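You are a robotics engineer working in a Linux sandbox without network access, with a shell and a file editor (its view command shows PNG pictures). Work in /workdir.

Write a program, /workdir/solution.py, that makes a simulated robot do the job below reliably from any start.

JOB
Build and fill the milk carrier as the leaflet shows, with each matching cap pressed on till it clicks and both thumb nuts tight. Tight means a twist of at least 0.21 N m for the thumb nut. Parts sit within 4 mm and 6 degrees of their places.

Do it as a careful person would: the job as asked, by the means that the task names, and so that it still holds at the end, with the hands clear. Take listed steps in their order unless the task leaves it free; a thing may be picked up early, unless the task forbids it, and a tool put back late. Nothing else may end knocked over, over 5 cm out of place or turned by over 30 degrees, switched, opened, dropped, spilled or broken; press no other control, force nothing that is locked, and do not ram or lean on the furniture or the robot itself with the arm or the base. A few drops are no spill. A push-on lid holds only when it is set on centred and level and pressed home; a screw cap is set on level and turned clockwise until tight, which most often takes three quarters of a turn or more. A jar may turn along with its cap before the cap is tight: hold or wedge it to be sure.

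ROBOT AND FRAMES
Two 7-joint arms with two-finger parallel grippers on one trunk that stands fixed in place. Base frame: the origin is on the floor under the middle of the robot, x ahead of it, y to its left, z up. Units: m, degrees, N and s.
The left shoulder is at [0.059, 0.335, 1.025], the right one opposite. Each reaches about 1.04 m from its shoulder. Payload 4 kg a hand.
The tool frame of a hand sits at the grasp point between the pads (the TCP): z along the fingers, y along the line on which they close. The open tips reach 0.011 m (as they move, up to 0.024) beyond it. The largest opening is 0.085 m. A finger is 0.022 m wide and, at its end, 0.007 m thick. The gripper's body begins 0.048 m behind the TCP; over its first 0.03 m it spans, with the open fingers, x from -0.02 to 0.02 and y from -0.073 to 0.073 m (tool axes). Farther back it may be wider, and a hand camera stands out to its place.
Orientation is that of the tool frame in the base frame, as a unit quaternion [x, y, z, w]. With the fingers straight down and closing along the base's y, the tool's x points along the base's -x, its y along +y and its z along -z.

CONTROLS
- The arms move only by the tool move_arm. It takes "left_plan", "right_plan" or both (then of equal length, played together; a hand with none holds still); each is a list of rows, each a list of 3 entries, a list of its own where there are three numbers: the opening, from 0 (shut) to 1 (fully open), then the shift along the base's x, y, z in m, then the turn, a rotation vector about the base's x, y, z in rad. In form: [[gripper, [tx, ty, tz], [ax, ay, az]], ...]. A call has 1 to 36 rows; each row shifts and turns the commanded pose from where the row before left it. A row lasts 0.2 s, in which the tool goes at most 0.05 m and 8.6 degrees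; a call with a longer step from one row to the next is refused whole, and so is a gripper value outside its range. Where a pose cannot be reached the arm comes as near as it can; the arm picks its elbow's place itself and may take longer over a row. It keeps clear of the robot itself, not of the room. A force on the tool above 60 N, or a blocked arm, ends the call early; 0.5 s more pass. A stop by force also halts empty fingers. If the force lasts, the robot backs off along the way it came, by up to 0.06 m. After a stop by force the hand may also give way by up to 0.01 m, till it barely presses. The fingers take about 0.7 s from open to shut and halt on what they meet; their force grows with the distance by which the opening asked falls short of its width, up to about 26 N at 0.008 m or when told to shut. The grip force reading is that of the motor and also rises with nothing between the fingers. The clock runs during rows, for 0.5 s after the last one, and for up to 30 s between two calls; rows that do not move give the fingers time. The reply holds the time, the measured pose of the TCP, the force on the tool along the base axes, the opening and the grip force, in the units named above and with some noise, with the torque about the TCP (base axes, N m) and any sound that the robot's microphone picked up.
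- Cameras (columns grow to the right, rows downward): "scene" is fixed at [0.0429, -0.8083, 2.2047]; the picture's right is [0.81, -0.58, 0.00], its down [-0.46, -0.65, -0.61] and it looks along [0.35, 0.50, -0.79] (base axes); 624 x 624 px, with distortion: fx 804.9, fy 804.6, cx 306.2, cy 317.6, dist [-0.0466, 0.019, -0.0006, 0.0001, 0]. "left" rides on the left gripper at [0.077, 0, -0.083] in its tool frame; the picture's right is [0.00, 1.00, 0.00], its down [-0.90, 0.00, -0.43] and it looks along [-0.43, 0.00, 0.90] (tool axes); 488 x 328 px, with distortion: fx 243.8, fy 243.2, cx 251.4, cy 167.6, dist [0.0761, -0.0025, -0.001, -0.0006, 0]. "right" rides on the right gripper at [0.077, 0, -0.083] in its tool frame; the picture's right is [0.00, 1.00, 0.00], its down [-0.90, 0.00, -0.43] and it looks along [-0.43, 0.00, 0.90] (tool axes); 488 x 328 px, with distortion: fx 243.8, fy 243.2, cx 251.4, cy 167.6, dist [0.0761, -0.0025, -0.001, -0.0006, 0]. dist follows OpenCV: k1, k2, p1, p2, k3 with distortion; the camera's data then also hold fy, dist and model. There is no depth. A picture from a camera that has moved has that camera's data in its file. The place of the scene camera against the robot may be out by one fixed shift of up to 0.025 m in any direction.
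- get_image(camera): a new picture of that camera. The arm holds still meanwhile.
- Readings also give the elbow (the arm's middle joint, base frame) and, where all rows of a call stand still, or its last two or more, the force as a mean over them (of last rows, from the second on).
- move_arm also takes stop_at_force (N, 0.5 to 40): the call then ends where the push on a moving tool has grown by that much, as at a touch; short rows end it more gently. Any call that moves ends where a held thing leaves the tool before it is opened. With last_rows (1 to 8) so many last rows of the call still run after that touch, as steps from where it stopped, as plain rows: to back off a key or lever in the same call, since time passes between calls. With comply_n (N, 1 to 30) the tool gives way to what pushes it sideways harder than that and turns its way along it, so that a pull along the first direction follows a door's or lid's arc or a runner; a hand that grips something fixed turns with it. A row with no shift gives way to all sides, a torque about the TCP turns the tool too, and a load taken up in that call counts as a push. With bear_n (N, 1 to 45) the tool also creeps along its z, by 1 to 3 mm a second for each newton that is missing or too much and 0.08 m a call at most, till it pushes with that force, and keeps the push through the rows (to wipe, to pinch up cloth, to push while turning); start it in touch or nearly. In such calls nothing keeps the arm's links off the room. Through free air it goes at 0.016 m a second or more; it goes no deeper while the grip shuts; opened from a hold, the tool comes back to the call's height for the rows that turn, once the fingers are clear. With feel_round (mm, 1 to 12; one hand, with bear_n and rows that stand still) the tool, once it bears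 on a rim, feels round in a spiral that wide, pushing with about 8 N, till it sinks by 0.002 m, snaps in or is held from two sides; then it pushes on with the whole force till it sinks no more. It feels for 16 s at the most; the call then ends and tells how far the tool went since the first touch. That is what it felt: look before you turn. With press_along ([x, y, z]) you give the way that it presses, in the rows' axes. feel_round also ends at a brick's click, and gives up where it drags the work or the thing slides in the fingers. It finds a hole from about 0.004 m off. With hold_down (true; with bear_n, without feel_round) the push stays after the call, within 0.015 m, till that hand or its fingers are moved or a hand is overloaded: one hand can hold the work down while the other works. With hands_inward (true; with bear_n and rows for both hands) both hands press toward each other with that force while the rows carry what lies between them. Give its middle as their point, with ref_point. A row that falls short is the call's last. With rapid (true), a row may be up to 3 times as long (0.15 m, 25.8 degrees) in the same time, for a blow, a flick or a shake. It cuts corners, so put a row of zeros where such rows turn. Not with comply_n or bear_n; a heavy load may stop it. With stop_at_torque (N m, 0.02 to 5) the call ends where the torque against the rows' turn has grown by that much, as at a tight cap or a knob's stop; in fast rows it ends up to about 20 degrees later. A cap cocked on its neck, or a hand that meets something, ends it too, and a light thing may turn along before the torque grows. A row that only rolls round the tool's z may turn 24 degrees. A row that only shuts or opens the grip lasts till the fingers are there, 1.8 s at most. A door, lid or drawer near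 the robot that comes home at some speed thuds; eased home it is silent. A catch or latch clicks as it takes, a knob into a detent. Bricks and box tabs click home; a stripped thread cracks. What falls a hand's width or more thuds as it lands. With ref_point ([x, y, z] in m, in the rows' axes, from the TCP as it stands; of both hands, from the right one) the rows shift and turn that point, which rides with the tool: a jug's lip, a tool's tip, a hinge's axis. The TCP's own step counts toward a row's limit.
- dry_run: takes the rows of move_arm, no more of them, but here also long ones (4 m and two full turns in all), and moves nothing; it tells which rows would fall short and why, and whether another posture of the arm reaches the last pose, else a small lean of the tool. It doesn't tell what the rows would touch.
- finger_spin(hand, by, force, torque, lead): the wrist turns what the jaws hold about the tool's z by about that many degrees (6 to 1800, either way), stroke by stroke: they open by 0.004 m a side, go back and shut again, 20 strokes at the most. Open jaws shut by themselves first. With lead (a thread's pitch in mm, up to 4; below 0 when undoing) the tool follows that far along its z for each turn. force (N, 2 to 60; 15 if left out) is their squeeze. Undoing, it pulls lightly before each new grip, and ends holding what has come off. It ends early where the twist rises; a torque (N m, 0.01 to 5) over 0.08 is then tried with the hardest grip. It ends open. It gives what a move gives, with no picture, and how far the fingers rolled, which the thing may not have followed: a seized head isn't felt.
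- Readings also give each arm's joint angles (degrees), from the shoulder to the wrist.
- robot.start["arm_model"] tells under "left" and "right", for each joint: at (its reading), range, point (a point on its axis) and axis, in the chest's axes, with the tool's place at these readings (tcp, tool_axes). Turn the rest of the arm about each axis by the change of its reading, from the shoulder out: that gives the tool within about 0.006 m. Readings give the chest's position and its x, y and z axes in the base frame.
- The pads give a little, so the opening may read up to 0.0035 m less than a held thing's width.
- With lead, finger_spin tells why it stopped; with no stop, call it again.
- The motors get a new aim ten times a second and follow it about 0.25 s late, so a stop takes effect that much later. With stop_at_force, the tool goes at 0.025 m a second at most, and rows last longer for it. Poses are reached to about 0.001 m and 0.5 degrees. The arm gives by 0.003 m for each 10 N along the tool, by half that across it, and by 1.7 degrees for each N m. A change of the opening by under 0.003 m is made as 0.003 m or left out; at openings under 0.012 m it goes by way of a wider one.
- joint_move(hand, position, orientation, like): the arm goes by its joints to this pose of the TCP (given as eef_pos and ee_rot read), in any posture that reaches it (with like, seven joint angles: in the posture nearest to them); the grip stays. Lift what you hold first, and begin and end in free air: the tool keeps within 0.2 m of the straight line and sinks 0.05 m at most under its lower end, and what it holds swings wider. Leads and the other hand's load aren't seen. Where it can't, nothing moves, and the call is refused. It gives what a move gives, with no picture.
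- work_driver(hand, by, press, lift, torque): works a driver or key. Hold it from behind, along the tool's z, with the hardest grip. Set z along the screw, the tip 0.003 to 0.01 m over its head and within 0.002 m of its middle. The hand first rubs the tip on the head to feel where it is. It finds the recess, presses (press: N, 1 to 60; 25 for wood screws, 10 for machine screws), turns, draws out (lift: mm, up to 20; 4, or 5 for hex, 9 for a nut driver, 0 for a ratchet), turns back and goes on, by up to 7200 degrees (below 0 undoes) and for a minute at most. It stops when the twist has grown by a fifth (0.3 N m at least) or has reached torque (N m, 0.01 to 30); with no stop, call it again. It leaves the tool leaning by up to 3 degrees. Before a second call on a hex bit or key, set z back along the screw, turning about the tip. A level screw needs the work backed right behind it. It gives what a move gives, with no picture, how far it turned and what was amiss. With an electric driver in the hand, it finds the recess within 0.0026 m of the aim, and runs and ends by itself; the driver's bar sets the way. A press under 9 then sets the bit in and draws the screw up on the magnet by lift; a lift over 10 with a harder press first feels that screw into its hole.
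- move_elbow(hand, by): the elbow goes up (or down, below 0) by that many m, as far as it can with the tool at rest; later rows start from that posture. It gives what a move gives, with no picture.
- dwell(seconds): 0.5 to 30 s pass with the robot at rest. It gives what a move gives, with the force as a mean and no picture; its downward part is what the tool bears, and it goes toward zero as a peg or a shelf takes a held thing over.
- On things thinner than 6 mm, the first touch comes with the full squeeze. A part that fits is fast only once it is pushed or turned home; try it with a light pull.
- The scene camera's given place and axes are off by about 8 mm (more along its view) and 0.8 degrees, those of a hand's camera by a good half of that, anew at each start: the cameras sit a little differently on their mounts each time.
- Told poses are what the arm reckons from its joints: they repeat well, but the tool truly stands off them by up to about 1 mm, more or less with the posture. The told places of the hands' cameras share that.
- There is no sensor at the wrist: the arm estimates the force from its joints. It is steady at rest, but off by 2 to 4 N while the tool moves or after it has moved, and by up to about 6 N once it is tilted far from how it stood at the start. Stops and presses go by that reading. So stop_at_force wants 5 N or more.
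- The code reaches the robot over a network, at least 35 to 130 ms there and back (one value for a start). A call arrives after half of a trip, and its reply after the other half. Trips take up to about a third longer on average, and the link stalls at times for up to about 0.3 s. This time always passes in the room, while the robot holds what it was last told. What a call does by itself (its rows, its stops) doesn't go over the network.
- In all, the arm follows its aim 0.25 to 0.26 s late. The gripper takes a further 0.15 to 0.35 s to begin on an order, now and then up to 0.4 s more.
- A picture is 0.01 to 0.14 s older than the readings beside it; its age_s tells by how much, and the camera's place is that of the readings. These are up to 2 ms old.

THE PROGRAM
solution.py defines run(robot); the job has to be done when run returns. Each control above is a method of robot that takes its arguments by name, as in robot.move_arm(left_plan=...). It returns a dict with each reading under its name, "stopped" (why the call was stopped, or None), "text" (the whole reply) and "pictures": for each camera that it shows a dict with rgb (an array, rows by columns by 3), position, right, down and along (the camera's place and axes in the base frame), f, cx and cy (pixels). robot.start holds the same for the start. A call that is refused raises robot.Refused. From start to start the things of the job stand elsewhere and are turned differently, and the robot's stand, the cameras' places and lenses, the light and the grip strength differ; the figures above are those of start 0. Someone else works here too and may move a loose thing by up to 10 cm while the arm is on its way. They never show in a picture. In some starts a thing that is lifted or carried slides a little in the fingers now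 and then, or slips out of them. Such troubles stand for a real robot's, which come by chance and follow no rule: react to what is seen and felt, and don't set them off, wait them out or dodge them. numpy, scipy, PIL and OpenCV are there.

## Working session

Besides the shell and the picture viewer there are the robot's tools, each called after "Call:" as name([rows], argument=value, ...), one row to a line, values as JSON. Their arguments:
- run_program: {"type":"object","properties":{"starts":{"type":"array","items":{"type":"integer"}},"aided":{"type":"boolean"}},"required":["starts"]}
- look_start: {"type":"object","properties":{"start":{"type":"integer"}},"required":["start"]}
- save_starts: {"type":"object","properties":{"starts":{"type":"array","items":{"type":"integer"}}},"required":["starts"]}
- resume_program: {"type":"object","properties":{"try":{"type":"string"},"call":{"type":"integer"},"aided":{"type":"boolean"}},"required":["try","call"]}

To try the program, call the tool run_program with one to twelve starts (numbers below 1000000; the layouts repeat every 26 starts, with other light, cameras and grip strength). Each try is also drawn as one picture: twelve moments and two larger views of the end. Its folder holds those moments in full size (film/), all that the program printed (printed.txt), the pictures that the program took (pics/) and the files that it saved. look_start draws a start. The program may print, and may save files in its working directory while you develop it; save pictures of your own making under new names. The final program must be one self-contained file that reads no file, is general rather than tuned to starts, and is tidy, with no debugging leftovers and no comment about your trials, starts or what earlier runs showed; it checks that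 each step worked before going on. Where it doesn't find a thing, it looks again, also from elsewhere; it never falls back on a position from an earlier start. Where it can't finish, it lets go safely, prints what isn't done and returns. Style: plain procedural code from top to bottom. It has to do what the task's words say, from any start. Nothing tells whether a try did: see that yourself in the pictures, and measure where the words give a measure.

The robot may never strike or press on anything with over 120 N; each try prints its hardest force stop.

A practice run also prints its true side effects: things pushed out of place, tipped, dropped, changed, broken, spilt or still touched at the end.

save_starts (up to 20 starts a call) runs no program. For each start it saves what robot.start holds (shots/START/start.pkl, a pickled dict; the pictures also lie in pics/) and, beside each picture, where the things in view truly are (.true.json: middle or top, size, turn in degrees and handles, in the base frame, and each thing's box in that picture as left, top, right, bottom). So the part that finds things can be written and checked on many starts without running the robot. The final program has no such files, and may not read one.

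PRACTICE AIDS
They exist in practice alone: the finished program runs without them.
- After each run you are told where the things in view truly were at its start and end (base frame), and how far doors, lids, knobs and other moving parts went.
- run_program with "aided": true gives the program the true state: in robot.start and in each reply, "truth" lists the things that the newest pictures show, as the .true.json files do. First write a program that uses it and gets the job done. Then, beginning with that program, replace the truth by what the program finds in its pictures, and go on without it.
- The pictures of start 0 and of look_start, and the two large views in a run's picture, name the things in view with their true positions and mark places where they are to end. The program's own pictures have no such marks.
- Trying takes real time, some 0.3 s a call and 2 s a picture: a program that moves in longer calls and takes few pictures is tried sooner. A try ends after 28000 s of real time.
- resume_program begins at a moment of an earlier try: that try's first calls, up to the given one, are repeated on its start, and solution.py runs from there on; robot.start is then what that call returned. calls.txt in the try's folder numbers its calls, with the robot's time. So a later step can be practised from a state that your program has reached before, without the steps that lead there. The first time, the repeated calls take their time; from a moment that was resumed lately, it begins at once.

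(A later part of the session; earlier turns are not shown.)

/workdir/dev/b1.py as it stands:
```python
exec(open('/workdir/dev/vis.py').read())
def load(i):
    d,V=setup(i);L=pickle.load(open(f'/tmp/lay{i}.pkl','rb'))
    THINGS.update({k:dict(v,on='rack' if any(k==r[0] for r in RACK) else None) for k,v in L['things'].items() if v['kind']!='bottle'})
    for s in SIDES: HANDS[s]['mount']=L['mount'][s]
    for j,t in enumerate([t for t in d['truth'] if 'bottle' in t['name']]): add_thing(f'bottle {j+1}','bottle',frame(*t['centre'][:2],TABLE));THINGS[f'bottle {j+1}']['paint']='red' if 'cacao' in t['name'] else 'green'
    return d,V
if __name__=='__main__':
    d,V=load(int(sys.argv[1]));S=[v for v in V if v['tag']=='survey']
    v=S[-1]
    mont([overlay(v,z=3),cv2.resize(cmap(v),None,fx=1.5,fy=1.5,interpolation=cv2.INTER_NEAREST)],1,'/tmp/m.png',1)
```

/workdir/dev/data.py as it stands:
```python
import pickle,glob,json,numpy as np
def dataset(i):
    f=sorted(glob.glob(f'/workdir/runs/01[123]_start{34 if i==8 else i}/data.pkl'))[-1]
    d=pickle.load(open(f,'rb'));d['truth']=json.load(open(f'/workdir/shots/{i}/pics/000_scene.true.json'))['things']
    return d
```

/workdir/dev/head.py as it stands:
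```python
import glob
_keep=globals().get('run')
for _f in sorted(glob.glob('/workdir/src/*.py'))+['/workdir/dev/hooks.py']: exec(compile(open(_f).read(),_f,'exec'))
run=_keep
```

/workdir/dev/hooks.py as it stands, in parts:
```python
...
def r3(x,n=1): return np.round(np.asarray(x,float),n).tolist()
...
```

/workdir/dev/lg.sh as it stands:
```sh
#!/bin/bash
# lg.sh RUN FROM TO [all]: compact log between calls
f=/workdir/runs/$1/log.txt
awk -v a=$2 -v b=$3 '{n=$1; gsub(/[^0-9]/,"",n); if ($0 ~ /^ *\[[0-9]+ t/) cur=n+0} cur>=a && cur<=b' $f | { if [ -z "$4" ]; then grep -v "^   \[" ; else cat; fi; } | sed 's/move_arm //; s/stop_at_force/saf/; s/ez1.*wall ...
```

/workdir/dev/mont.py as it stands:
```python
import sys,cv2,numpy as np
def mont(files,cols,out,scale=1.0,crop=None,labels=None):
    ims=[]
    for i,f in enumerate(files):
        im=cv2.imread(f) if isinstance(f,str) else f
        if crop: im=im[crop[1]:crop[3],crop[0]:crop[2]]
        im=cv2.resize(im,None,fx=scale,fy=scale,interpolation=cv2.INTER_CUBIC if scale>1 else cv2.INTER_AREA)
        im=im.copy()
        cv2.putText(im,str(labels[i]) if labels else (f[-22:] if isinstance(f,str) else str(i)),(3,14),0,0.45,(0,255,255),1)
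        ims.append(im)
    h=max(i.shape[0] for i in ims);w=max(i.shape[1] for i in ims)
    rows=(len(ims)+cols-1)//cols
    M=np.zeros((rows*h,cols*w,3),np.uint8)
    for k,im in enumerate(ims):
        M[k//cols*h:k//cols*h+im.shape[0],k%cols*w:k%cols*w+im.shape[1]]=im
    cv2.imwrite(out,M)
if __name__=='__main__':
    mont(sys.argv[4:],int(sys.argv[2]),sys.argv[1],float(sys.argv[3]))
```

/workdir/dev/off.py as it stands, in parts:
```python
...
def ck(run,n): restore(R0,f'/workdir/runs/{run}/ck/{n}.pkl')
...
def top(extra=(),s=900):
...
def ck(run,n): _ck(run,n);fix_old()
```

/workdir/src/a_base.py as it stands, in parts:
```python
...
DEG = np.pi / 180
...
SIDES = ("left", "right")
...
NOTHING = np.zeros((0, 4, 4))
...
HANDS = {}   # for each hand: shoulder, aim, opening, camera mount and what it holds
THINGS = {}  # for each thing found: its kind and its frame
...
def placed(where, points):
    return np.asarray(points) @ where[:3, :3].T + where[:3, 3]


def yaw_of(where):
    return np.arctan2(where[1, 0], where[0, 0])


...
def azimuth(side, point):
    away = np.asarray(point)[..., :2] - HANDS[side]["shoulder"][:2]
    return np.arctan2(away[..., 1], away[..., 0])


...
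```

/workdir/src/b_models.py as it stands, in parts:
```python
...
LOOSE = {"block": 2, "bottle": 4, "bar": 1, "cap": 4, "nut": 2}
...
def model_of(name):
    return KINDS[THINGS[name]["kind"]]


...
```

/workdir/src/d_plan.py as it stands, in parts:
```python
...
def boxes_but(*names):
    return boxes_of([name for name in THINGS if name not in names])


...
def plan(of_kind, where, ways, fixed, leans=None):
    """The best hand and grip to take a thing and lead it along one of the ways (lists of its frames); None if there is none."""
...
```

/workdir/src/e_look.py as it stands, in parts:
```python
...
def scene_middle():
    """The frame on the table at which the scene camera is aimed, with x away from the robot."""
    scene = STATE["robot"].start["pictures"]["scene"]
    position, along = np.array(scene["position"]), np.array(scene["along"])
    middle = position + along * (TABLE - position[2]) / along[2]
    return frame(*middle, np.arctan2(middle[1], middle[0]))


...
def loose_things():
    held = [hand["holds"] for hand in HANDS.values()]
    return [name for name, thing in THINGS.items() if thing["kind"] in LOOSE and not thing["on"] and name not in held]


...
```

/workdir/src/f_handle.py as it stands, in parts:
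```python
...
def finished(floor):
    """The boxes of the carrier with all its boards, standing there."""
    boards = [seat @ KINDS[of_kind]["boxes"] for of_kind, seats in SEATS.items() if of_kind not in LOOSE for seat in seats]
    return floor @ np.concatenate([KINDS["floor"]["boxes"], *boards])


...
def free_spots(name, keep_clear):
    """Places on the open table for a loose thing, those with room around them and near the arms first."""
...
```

View /tmp/m.png

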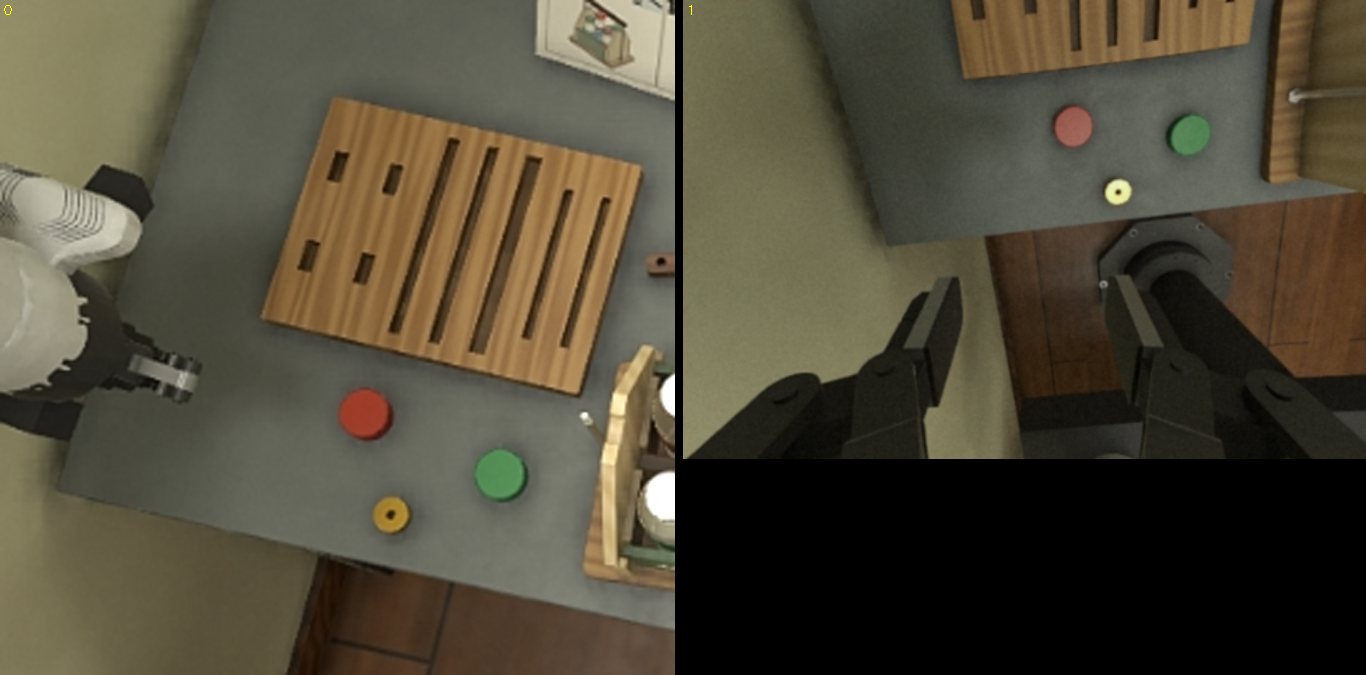

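```bash
cd /workdir; ls runs/022_start30/ck runs/022_start29/ck; cat > dev/e28.py <<'EOF'
exec(open('/workdir/dev/off.py').read())
ck('022_start29',359)
side='left';name=HANDS[side]['holds'];print(name)
sp=free_spots(name,finished(THINGS['floor']['at']));print(len(sp),[r3(s[:3,3]*1000,0) for s in sp[:5]])
im=top([(s@model_of(name)['boxes'][:1],(255,255,0)) for s in sp[:30]])
ck('022_start30',111)
for n in loose_things():
    w=THINGS[n]['at'];p=plan(THINGS[n]['kind'],w,[[w]],boxes_but(n));print(n,r3(w[:2,3]*1000,0),p and (p['side'],round(p['merit']*1000)))
    if n.startswith('block') and w[0,3]>0.8:
        p=plan('block',w,[[w]],NOTHING);print('  free',p and p['merit'])
mont([im,top()],1,'/tmp/m.png',1)
EOF
OMP_NUM_THREADS=1 python3 dev/e28.py; dev/lg.sh 022_start30 46 111 | grep -v align | cut -c1-140; head -c 1500 runs/022_start30/trace.txt | grep -v "^  File" 
```

```text
runs/022_start29/ck:
107.pkl
122.pkl
148.pkl
185.pkl
359.pkl
53.pkl
85.pkl

runs/022_start30/ck:
111.pkl
113.pkl
49.pkl
64.pkl
88.pkl
end board 2
262 [[845.0, -496.0, 752.0], [865.0, -296.0, 752.0], [865.0, -276.0, 752.0], [865.0, -316.0, 752.0], [865.0, -336.0, 752.0]]
block 1 [877.0, -352.0] None
  free None
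block 2 [645.0, -410.0] ('right', 24)
bottle 1 [858.0, -213.0] ('right', 22)
bottle 2 [711.0, -242.0] ('right', 24)
bottle 3 [532.0, -353.0] ('right', 24)
bottle 4 [736.0, -329.0] ('right', 24)
bar 1 [848.0, -31.0] None
cap 1 [555.0, 434.0] ('left', 16)
cap 2 [564.0, 141.0] ('left', 16)
cap 3 [539.0, 335.0] ('left', 16)
cap 4 [548.0, 255.0] ('left', 16)
nut 1 [621.0, -233.0] ('right', 16)
nut 2 [663.0, 451.0] ('left', 16)
[48 t84 p15] search leaflet 1 [[931,25]] 3.6s
[48 t84 p15] search block 2 [[877,-352],[548,-40]] 1.4s
[48 t84 p15] search bottle 4 [[858,-213],[711,-242],[532,-353],[736,-329]] 1.3s
[48 t84 p15] search bar 1 [[848,-31]] 5.7s
[48 t84 p15] search cap 4 [[555,434],[564,141],[539,335],[548,255]] 0.9s
[48 t84 p15] search nut 2 [[621,-233],[574,60]] 0.6s
[49 t100 p15] CHECKPOINT 49 survey
[49 t100 p15] SET ASIDE block 2
[49 t100 p15] TAKE block 2 right 23.5 grip [-2.1,0,101.1] rot[179.8,0,7.9] to [644.3,-409.5,740] rot[0,0,-29.9]
[56 t110 p17] took True
[64 t125 p19] CHECKPOINT 64 aside
[64 t125 p19] SET ASIDE nut 2
[64 t125 p19] TAKE nut 2 left 15.9 grip [-1.8,1,27.5] rot[172.5,-46.2,7.5] to [662.9,450.6,740] rot[0,0,45.1]
[73 t141 p21] took True
[88 t162 p23] CHECKPOINT 88 aside
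[88 t162 p23] SLIDE [603.7,-38.9,756] rot[0,0,4.1]
[111 t198 p28] SET ASIDE block 1
[111 t198 p28] TROUBLE the block could not be moved to a better place
[111 t198 p28] CHECKPOINT 111 trouble
    guarded(_run,robot)
    try: f(*a);return True
    make_room()
    r=f(*a,**k)
    set_aside(name, floor)
    r=f(*a,**k)
    raise Trouble(f"the {of_kind} could not be moved to a better place")
    print('TROUBLE',CALLS[0],str(a[0])[:70]);log('TROUBLE',a[0]);open('trace.txt','a').write(''.join(traceback.format_stack()[-14:]));checkpoint('trouble')
    guarded(_run,robot)
    try: f(*a);return True
    make_room()
    r=f(*a,**k)
    set_aside(name, floor)
    r=f(*a,**k)
```

View /tmp/m.png

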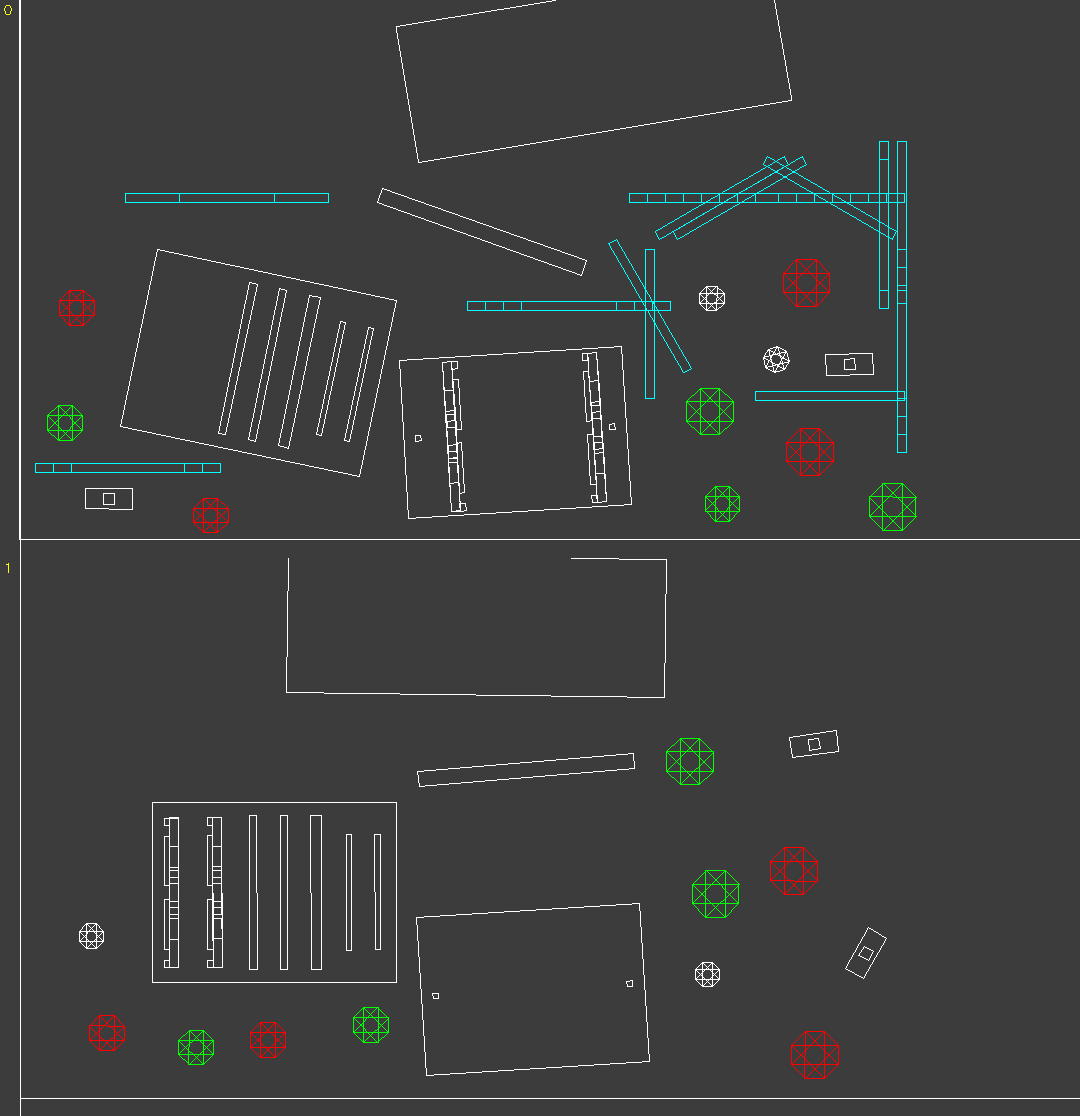

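```bash
cd /workdir; cat dev/vis.py | head -40; cat > dev/e29.py <<'EOF'
exec(open('/workdir/dev/b1.py').read().split("if __name__")[0])
for i in range(26):
    d,V=load(i);T=THINGS['table']['at'];m=scene_middle()
    print(i,round(yaw_of(m)/DEG),round(yaw_of(T)/DEG),'sh wall %.2f'%-placed(np.linalg.inv(T),HANDS['left']['shoulder'])[1],'home',[round(azimuth(s,HANDS[s]['home'])/DEG) for s in SIDES],sum(t['kind'] in LOOSE for t in THINGS.values()),end=' | ')
EOF
OMP_NUM_THREADS=1 python3 dev/e29.py
```

```text
import sys,time,glob,pickle;sys.path.insert(0,'/workdir/dev')
for f in sorted(glob.glob('/workdir/src/*.py')): exec(compile(open(f).read(),f,'exec'))
from data import dataset
from mont import mont
np.set_printoptions(precision=4,suppress=True,linewidth=170)
def setup(i):
    d=dataset(i)
    class R: start=d['start']
    begin(R);V=[]
    for c in d['shots']:
        h=c['cam']
        if h!='scene': STATE['reply']={h+'_eef_pos':c['tcp'],h+'_ee_rot':c['quat'],h+'_opening':c['opening']}
        v=make_view(h,c);v['tag']=c['tag'];V.append(v)
    STATE['reply']=d['start']
    for h in SIDES: STATE[h+' grey']=table_grey([v for v in V if v['camera']==h])
    return d,V
PAL={'grey':(110,110,110),'white':(255,255,255),'wood':(90,150,210),'brown':(40,60,130),'red':(0,0,255),'green':(0,255,0),'olive':(60,120,60),'blue':(255,80,0),'yellow':(0,255,255),'cream':(200,255,255)}
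def cmap(v):
    m=colour_map(v);o=np.zeros(m.shape+(3,),np.uint8)
    for k in ['white','grey','cream','brown','wood','olive','green','red','blue','yellow']: o[m&colours(k)>0]=PAL[k]
    return o
def overlay(v,names=None,z=2,crop=None):
    im=cv2.resize(np.clip(v['image'][:,:,::-1]*1.3,0,255).astype(np.uint8),None,fx=z,fy=z,interpolation=cv2.INTER_CUBIC)
    for n in names or THINGS:
        s=trace(v,n,0.001)
        if not s: continue
        pl,w=peaks(s,np.zeros(len(s['pixels'])),1.5)
        for p,a,b in zip(s['pixels'],pl,w):
            cv2.circle(im,tuple((((p+.5)*z-.5)*16).astype(int).tolist()),14,(0,255,0) if b>.3 and abs(a)<.8 else (255,0,255),-1,cv2.LINE_AA,4)
    return im if crop is None else im[crop[1]*z:crop[3]*z,crop[0]*z:crop[2]*z]
0 9 0 sh wall 0.25 home [-17, 5] 13 | 1 2 0 sh wall 0.20 home [-32, 2] 13 | 2 -3 0 sh wall 0.15 home [-27, -7] 13 | 3 -7 0 sh wall 0.16 home [-43, -4] 13 | 4 -8 0 sh wall 0.22 home [-27, 1] 13 | 5 6 0 sh wall 0.27 home [-29, 11] 13 | 6 -5 0 sh wall 0.21 home [-31, 0] 13 | 7 1 0 sh wall 0.15 home [-26, 1] 13 | 8 -49 -45 sh wall 0.15 home [-48, -25] 13 | 9 3 0 sh wall 0.25 home [-19, 10] 13 | 10 -2 0 sh wall 0.15 home [-34, -6] 13 | 11 -2 0 sh wall 0.25 home [-19, 8] 13 | 12 -43 -45 sh wall 0.17 home [-48, -35] 13 | 13 -7 0 sh wall 0.15 home [-34, -7] 13 | 14 -5 0 sh wall 0.15 home [-33, 6] 13 | 15 32 45 sh wall 0.24 home [30, 51] 13 | 16 -5 0 sh wall 0.14 home [-30, 8] 13 | 17 4 0 sh wall 0.30 home [-24, 11] 13 | 18 -10 0 sh wall 0.15 home [-26, 7] 13 | 19 -41 -45 sh wall 0.15 home [-47, -24] 13 | 20 12 0 sh wall 0.25 home [-20, 12] 13 | 21 15 0 sh wall 0.35 home [-21, 27] 13 | 22 -57 -45 sh wall 0.15 home [-48, -25] 13 | 23 -50 -45 sh wall 0.15 home [-50, -30] 13 | 24 6 0 sh wall 0.26 home [-16, 21] 13 | 25 -55 -45 sh wall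 0.16 home [-48, -31] 13 | 
```

```bash
cd /workdir; wc -l src/*.py; cat src/a_base.py
```

```text
  283 src/a_base.py
  198 src/b_models.py
  331 src/c_vision.py
  194 src/d_plan.py
  267 src/e_look.py
  342 src/f_handle.py
  254 src/g_build.py
 1869 total
In -45 layouts left arm reaches floor only at full stretch (paths between must be reach-checked).
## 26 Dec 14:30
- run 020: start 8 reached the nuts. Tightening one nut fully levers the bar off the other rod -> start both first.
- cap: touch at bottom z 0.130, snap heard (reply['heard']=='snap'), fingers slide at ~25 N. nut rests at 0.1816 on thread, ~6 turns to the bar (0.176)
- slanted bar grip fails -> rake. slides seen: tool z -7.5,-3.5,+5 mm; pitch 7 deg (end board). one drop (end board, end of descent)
"""Build the milk carrier, fill it, cap the bottles and screw the handle on.

Things are modelled as boxes and edges. Colours find them, their edges give their exact
places, and every move is checked against the boxes before it is made.
Lengths are in metres and angles in radians. A "frame" is a 4 x 4 pose. A "pose" of a hand is
(x, y, z, twist, lean about x, lean about y), where twist is the heading of its camera side.
"""
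import itertools

import cv2
import numpy as np
from scipy.optimize import least_squares
from scipy.spatial.transform import Rotation

DEG = np.pi / 180
TABLE = 0.74
SIDES = ("left", "right")
DOWN = np.diag([1.0, -1.0, -1.0])
UP = np.array([0, 0, 1.0, 0, 0, 0])
NOTHING = np.zeros((0, 4, 4))
WIDEST = 0.085
WRIST, UPPER_ARM, FOREARM = 0.3097, 0.4208, 0.3143
CAMERA_AT = np.array([0.077, 0.0, -0.083])
CAMERA_AXES = np.array([[0, 1, 0], [-0.9027, 0, -0.4303], [-0.4303, 0, 0.9027]]).T

STATE = {}   # the robot and its last reply
HANDS = {}   # for each hand: shoulder, aim, opening, camera mount and what it holds
THINGS = {}  # for each thing found: its kind and its frame


class Trouble(Exception):
    """A step could not be done."""


class Dropped(Trouble):
    """A thing has left the fingers; the arguments are its name and the hand."""


# ---------------------------------------------------------------- geometry

def frame(x=0.0, y=0.0, z=0.0, yaw=0.0, tilt=(0.0, 0.0)):
    result = np.eye(4)
    result[:3, :3] = cv2.Rodrigues(np.array([0.0, 0.0, yaw]))[0] @ cv2.Rodrigues(np.array([*tilt, 0.0], float))[0]
    result[:3, 3] = x, y, z
    return result


def placed(where, points):
    return np.asarray(points) @ where[:3, :3].T + where[:3, 3]


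def yaw_of(where):
    return np.arctan2(where[1, 0], where[0, 0])


def wrapped(angle, period=2 * np.pi):
    return (angle + period / 2) % period - period / 2


def unit(vectors):
    return vectors / (np.linalg.norm(vectors, axis=-1, keepdims=True) + 1e-12)


def box(x0, x1, y0, y1, z0, z1):
    """A box as a matrix whose columns are its three half axes and its middle."""
    result = np.diag([abs(x1 - x0) / 2, abs(y1 - y0) / 2, abs(z1 - z0) / 2, 1.0])
    result[:3, 3] = (x0 + x1) / 2, (y0 + y1) / 2, (z0 + z1) / 2
    return result


def beam(start, end, across):
    """A box from start to end with the half axis `across` and a third one of across[3]."""
    result = np.eye(4)
    along = (np.array(end) - start) / 2
    result[:3] = np.column_stack([along, across[:3], unit(np.cross(along, across[:3])) * across[3], along + start])
    return result


def cylinder(radius, z0, z1):
    return [frame(yaw=k * 45 * DEG) @ box(-0.96 * radius, 0.96 * radius, -0.4 * radius, 0.4 * radius, z0, z1)
            for k in range(4)]


def gaps(moving, fixed, far=0.03):
    """For each set of boxes in `moving`, its least distance from the `fixed` boxes, up to `far`."""
    result = np.full(len(moving), far)
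    if not len(fixed):
        return result
    apart = np.abs(moving[:, :, None, :3, 3] - fixed[:, :3, 3])
    apart -= np.abs(moving[:, :, None, :3, :3]).sum(-1) + np.abs(fixed[:, :3, :3]).sum(-1)
    k, i, j = np.nonzero(apart.max(-1) < far)
    a, b = moving[k, i, :3], fixed[j, :3]
    rows_a, rows_b = a[:, :, :3].transpose(0, 2, 1), b[:, :, :3].transpose(0, 2, 1)
    crossed = np.cross(unit(rows_a)[:, :, None], unit(rows_b)[:, None]).reshape(-1, 9, 3)
    axes = unit(np.concatenate([rows_a, rows_b, crossed + 1e-9], 1))
    gap = np.abs(axes @ (a - b)[:, :, 3:])[..., 0] - np.abs(axes @ a[:, :, :3]).sum(2) - np.abs(axes @ b[:, :, :3]).sum(2)
    np.minimum.at(result, k, gap.max(1))
    return result


def hidden(eye, points, boxes, slack=0.0015):
    """Which points a box hides from the eye."""
    if not len(boxes):
        return np.zeros(len(points), bool)
    inverse = np.linalg.inv(boxes)
    start = inverse[:, :3, :3] @ eye + inverse[:, :3, 3]
    step = np.einsum("bij,pj->pbi", inverse[:, :3, :3], points - eye) + 1e-12
    near, far = (-np.sign(step) - start) / step, (np.sign(step) - start) / step
    through = np.minimum(far.min(2), 1) - np.maximum(near.max(2), 0)
    return through.max(1) * np.linalg.norm(points - eye, axis=1) > slack


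# ---------------------------------------------------------------- the hands

def tip_of(opening):
    """How far the finger tips reach beyond the TCP."""
    return np.sqrt(0.0602 ** 2 - (opening / 2 - 0.0047) ** 2) - 0.0358


def hand_boxes(opening):
    tip, half, swing = tip_of(opening), opening / 2, 0.8 * (1 - opening / WIDEST) - 0.119
    boxes = [box(-0.02, 0.02, -0.045, 0.045, -0.08, -0.048), box(-0.0375, 0.0375, -0.044, 0.044, -0.14, -0.075),
             box(-0.056, -0.03, -0.025, 0.025, -0.118, -0.08), box(0.03, 0.1, -0.016, 0.016, -0.118, -0.08),
             box(-0.047, 0.083, -0.047, 0.047, -0.175, -0.133), box(-0.046, 0.046, -0.046, 0.046, -0.36, -0.175)]
    for s in (-1, 1):
        knuckle = np.array([0, s * (0.0306 + 0.0317 * np.cos(swing)), -0.083 + 0.0317 * np.sin(swing)])
        boxes += [box(-0.011, 0.011, s * half, s * (half + 0.008), tip - 0.038, tip),
                  box(-0.009, 0.009, s * half, s * (half + 0.0145), tip - 0.038, tip - 0.008),
                  box(-0.0195, 0.0195, s * (half + 0.001), s * (half + 0.031), tip - 0.06, tip - 0.038),
                  beam([0, s * (half + 0.025), tip - 0.048], knuckle, [0.0195, 0, 0, 0.0075]),
                  box(-0.0195, 0.0195, s * 0.03, knuckle[1] + s * 0.0075, -0.095, knuckle[2] + 0.007)]
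    return np.array(boxes)


def frames_of(poses):
    poses = np.atleast_2d(poses)
    result = np.tile(np.eye(4), (len(poses), 1, 1))
    turn = Rotation.from_rotvec(poses[:, 3:4] * [0, 0, 1]) * Rotation.from_rotvec(poses[:, [4, 5, 5]] * [1, 1, 0])
    result[:, :3, :3] = turn.as_matrix() @ DOWN
    result[:, :3, 3] = poses[:, :3]
    return result


def frame_of(pose):
    return frames_of(pose)[0]


def azimuth(side, point):
    away = np.asarray(point)[..., :2] - HANDS[side]["shoulder"][:2]
    return np.arctan2(away[..., 1], away[..., 0])


def poses_of(side, frames, twist_near=None):
    """The poses for tool frames, with the twist that keeps the last joint nearest to its middle."""
    frames = np.reshape(frames, (-1, 4, 4))
    turn = Rotation.from_matrix(frames[:, :3, :3] @ DOWN)
    near = azimuth(side, frames[:, :3, 3] - WRIST * frames[:, :3, 2]) if twist_near is None else twist_near
    twist = near + wrapped(2 * np.arctan2(*turn.as_quat().T[2:]) - near)
    lean = (Rotation.from_rotvec(-twist[:, None] * [0, 0, 1]) * turn).as_rotvec()
    return np.column_stack([frames[:, :3, 3], twist, lean[:, :2]])


def pose_of(side, where, twist_near=None):
    return poses_of(side, where, twist_near)[0]


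def limits(side, poses):
    """With the elbow on top, the margins of the wrist's distance from the shoulder, of its bend and of its roll."""
    poses = np.atleast_2d(poses)
    frames = frames_of(poses)
    across, along = frames[:, :3, 0], frames[:, :3, 2]
    wrist = frames[:, :3, 3] - WRIST * along
    line = wrist - HANDS[side]["shoulder"]
    distance = np.linalg.norm(line, axis=1)
    line = unit(line)
    cosine = np.clip((distance ** 2 + FOREARM ** 2 - UPPER_ARM ** 2) / (2 * distance * FOREARM), -1, 1)[:, None]
    forearm = cosine * line - np.sqrt(1 - cosine ** 2) * unit([0, 0, 1] - line * line[:, 2:])
    bend = np.arccos(np.clip((forearm * along).sum(1), -1, 1))
    rough = poses[:, 3] - azimuth(side, wrist)
    roll = rough + wrapped(np.arctan2((np.cross(across, forearm) * along).sum(1), (across * forearm).sum(1)) - rough)
    return np.array([0.727 - distance, distance - 0.35, 0.2 * (113 * DEG - bend), 0.2 * (bend - 18 * DEG), 0.2 * (167 * DEG - np.abs(roll))])


def reach(side, poses):
    """How far inside the arm's easy reach the poses lie; below zero they lie outside it."""
    return limits(side, poses).min(0)


def between(poses, step=0.045, turn=8 * DEG):
    """The poses after the first one, with as many put between them as the steps need."""
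    result = []
    for a, b in zip(poses[:-1], poses[1:]):
        count = int(max(1, np.ceil(np.linalg.norm((b - a)[:3]) / step - 1e-6), np.ceil(np.linalg.norm((b - a)[3:]) / turn - 1e-6)))
        while count > 1 and turned(np.linspace(a, b, count + 1)).max() > turn:
            count += 1
        result.extend(np.linspace(a, b, count + 1)[1:])
    return np.array(result)


def turns(poses):
    axes = frames_of(poses)[:, :3, :3]
    return Rotation.from_matrix(axes[1:] @ axes[:-1].transpose(0, 2, 1)).as_rotvec()


def turned(poses):
    return np.linalg.norm(turns(poses), axis=1)


def tool(side):
    """The tool frame as the arm last read it."""
    reply = STATE["reply"]
    result = np.eye(4)
    result[:3, :3] = Rotation.from_quat(reply[side + "_ee_rot"]).as_matrix()
    result[:3, 3] = reply[side + "_eef_pos"]
    return result


def reading(side, name):
    return np.array(STATE["reply"][side + "_" + name], float)


def read_pose(side):
    roll = HANDS[side]["roll sign"] * reading(side, "joint angles")[6] * DEG
    where = tool(side)
    return pose_of(side, where, azimuth(side, where[:3, 3] - WRIST * where[:3, 2]) + roll)


def begin(robot):
    STATE.clear()
    THINGS.clear()
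    STATE.update(robot=robot, reply=robot.start, clicks=0)
    chest = np.array(robot.start["chest axes"], float)
    for side in SIDES:
        model = robot.start["arm_model"][side]
        HANDS[side] = {"shoulder": robot.start["chest position"] + np.array(model["point"][1]) @ chest,
                       "roll sign": -np.sign(np.dot(model["axis"][6], model["tool_axes"][2])),
                       "opening": WIDEST, "mount": np.zeros(6), "holds": None, "grip": np.eye(4)}
        HANDS[side]["aim"] = read_pose(side)
        HANDS[side]["home"] = HANDS[side]["aim"].copy()


def rows_for(side, path):
    """The arm takes rows to four decimals, so they are rounded in such a way that the errors don't add up."""
    grip = float(np.clip(HANDS[side]["opening"] / WIDEST, 0, 1))
    sums = np.hstack([path[:, :3], np.cumsum(np.vstack([np.zeros(3), turns(path)]), axis=0)])
    return [[grip, row[:3], row[3:]] for row in np.diff(sums.round(4), axis=0).round(4).tolist()]


def take_reply(reply):
    STATE["reply"] = reply
    STATE["clicks"] += "snap" in str(reply.get("heard"))
    for side, hand in HANDS.items():
        if hand["holds"]:
            THINGS[hand["holds"]]["at"] = tool(side) @ hand["grip"]
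    return reply


def play(paths, **options):
    """Lead each hand along its path of poses. Returns why the arms were stopped, or None."""
    plans = {side: rows_for(side, path) for side, path in paths.items()}
    for first in range(0, max(map(len, plans.values())), 36):
        stopped = take_reply(STATE["robot"].move_arm(**{side + "_plan": rows[first:first + 36] for side, rows in plans.items()}, **options))["stopped"]
        if stopped:
            break
    for side, path in paths.items():
        error = pose_of(side, tool(side), path[-1, 3]) - path[-1]
        if not stopped and "bear_n" not in options and (np.abs(error).max() > 0.04 or np.linalg.norm(error[:3]) > 0.007):
            stopped = "fell short"
        if stopped and "row's line" in stopped:
            line = np.vstack([path[0], between(path, 0.0002, 0.2 * DEG)])
            HANDS[side]["aim"] = line[np.argmin(np.linalg.norm((line - path[-1] - error) * [1, 1, 1, 0.03, 0.03, 0.03], axis=1))]
        else:
            HANDS[side]["aim"] = read_pose(side) if stopped or "bear_n" in options else path[-1]
    return stopped


def move(side, *poses, step=0.045, turn=8 * DEG, rest=0, opening=None, **options):
    """Go through the poses in straight lines and rest for some rows. Returns why the arm was stopped, or None."""
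    hand = HANDS[side]
    if opening is not None:
        hand["opening"] = opening
    path = np.array([hand["aim"], *between([hand["aim"], *poses], step, turn)])
    return play({side: np.concatenate([path, np.tile(path[-1], (rest if poses else max(rest, 1), 1))])}, **options)
```

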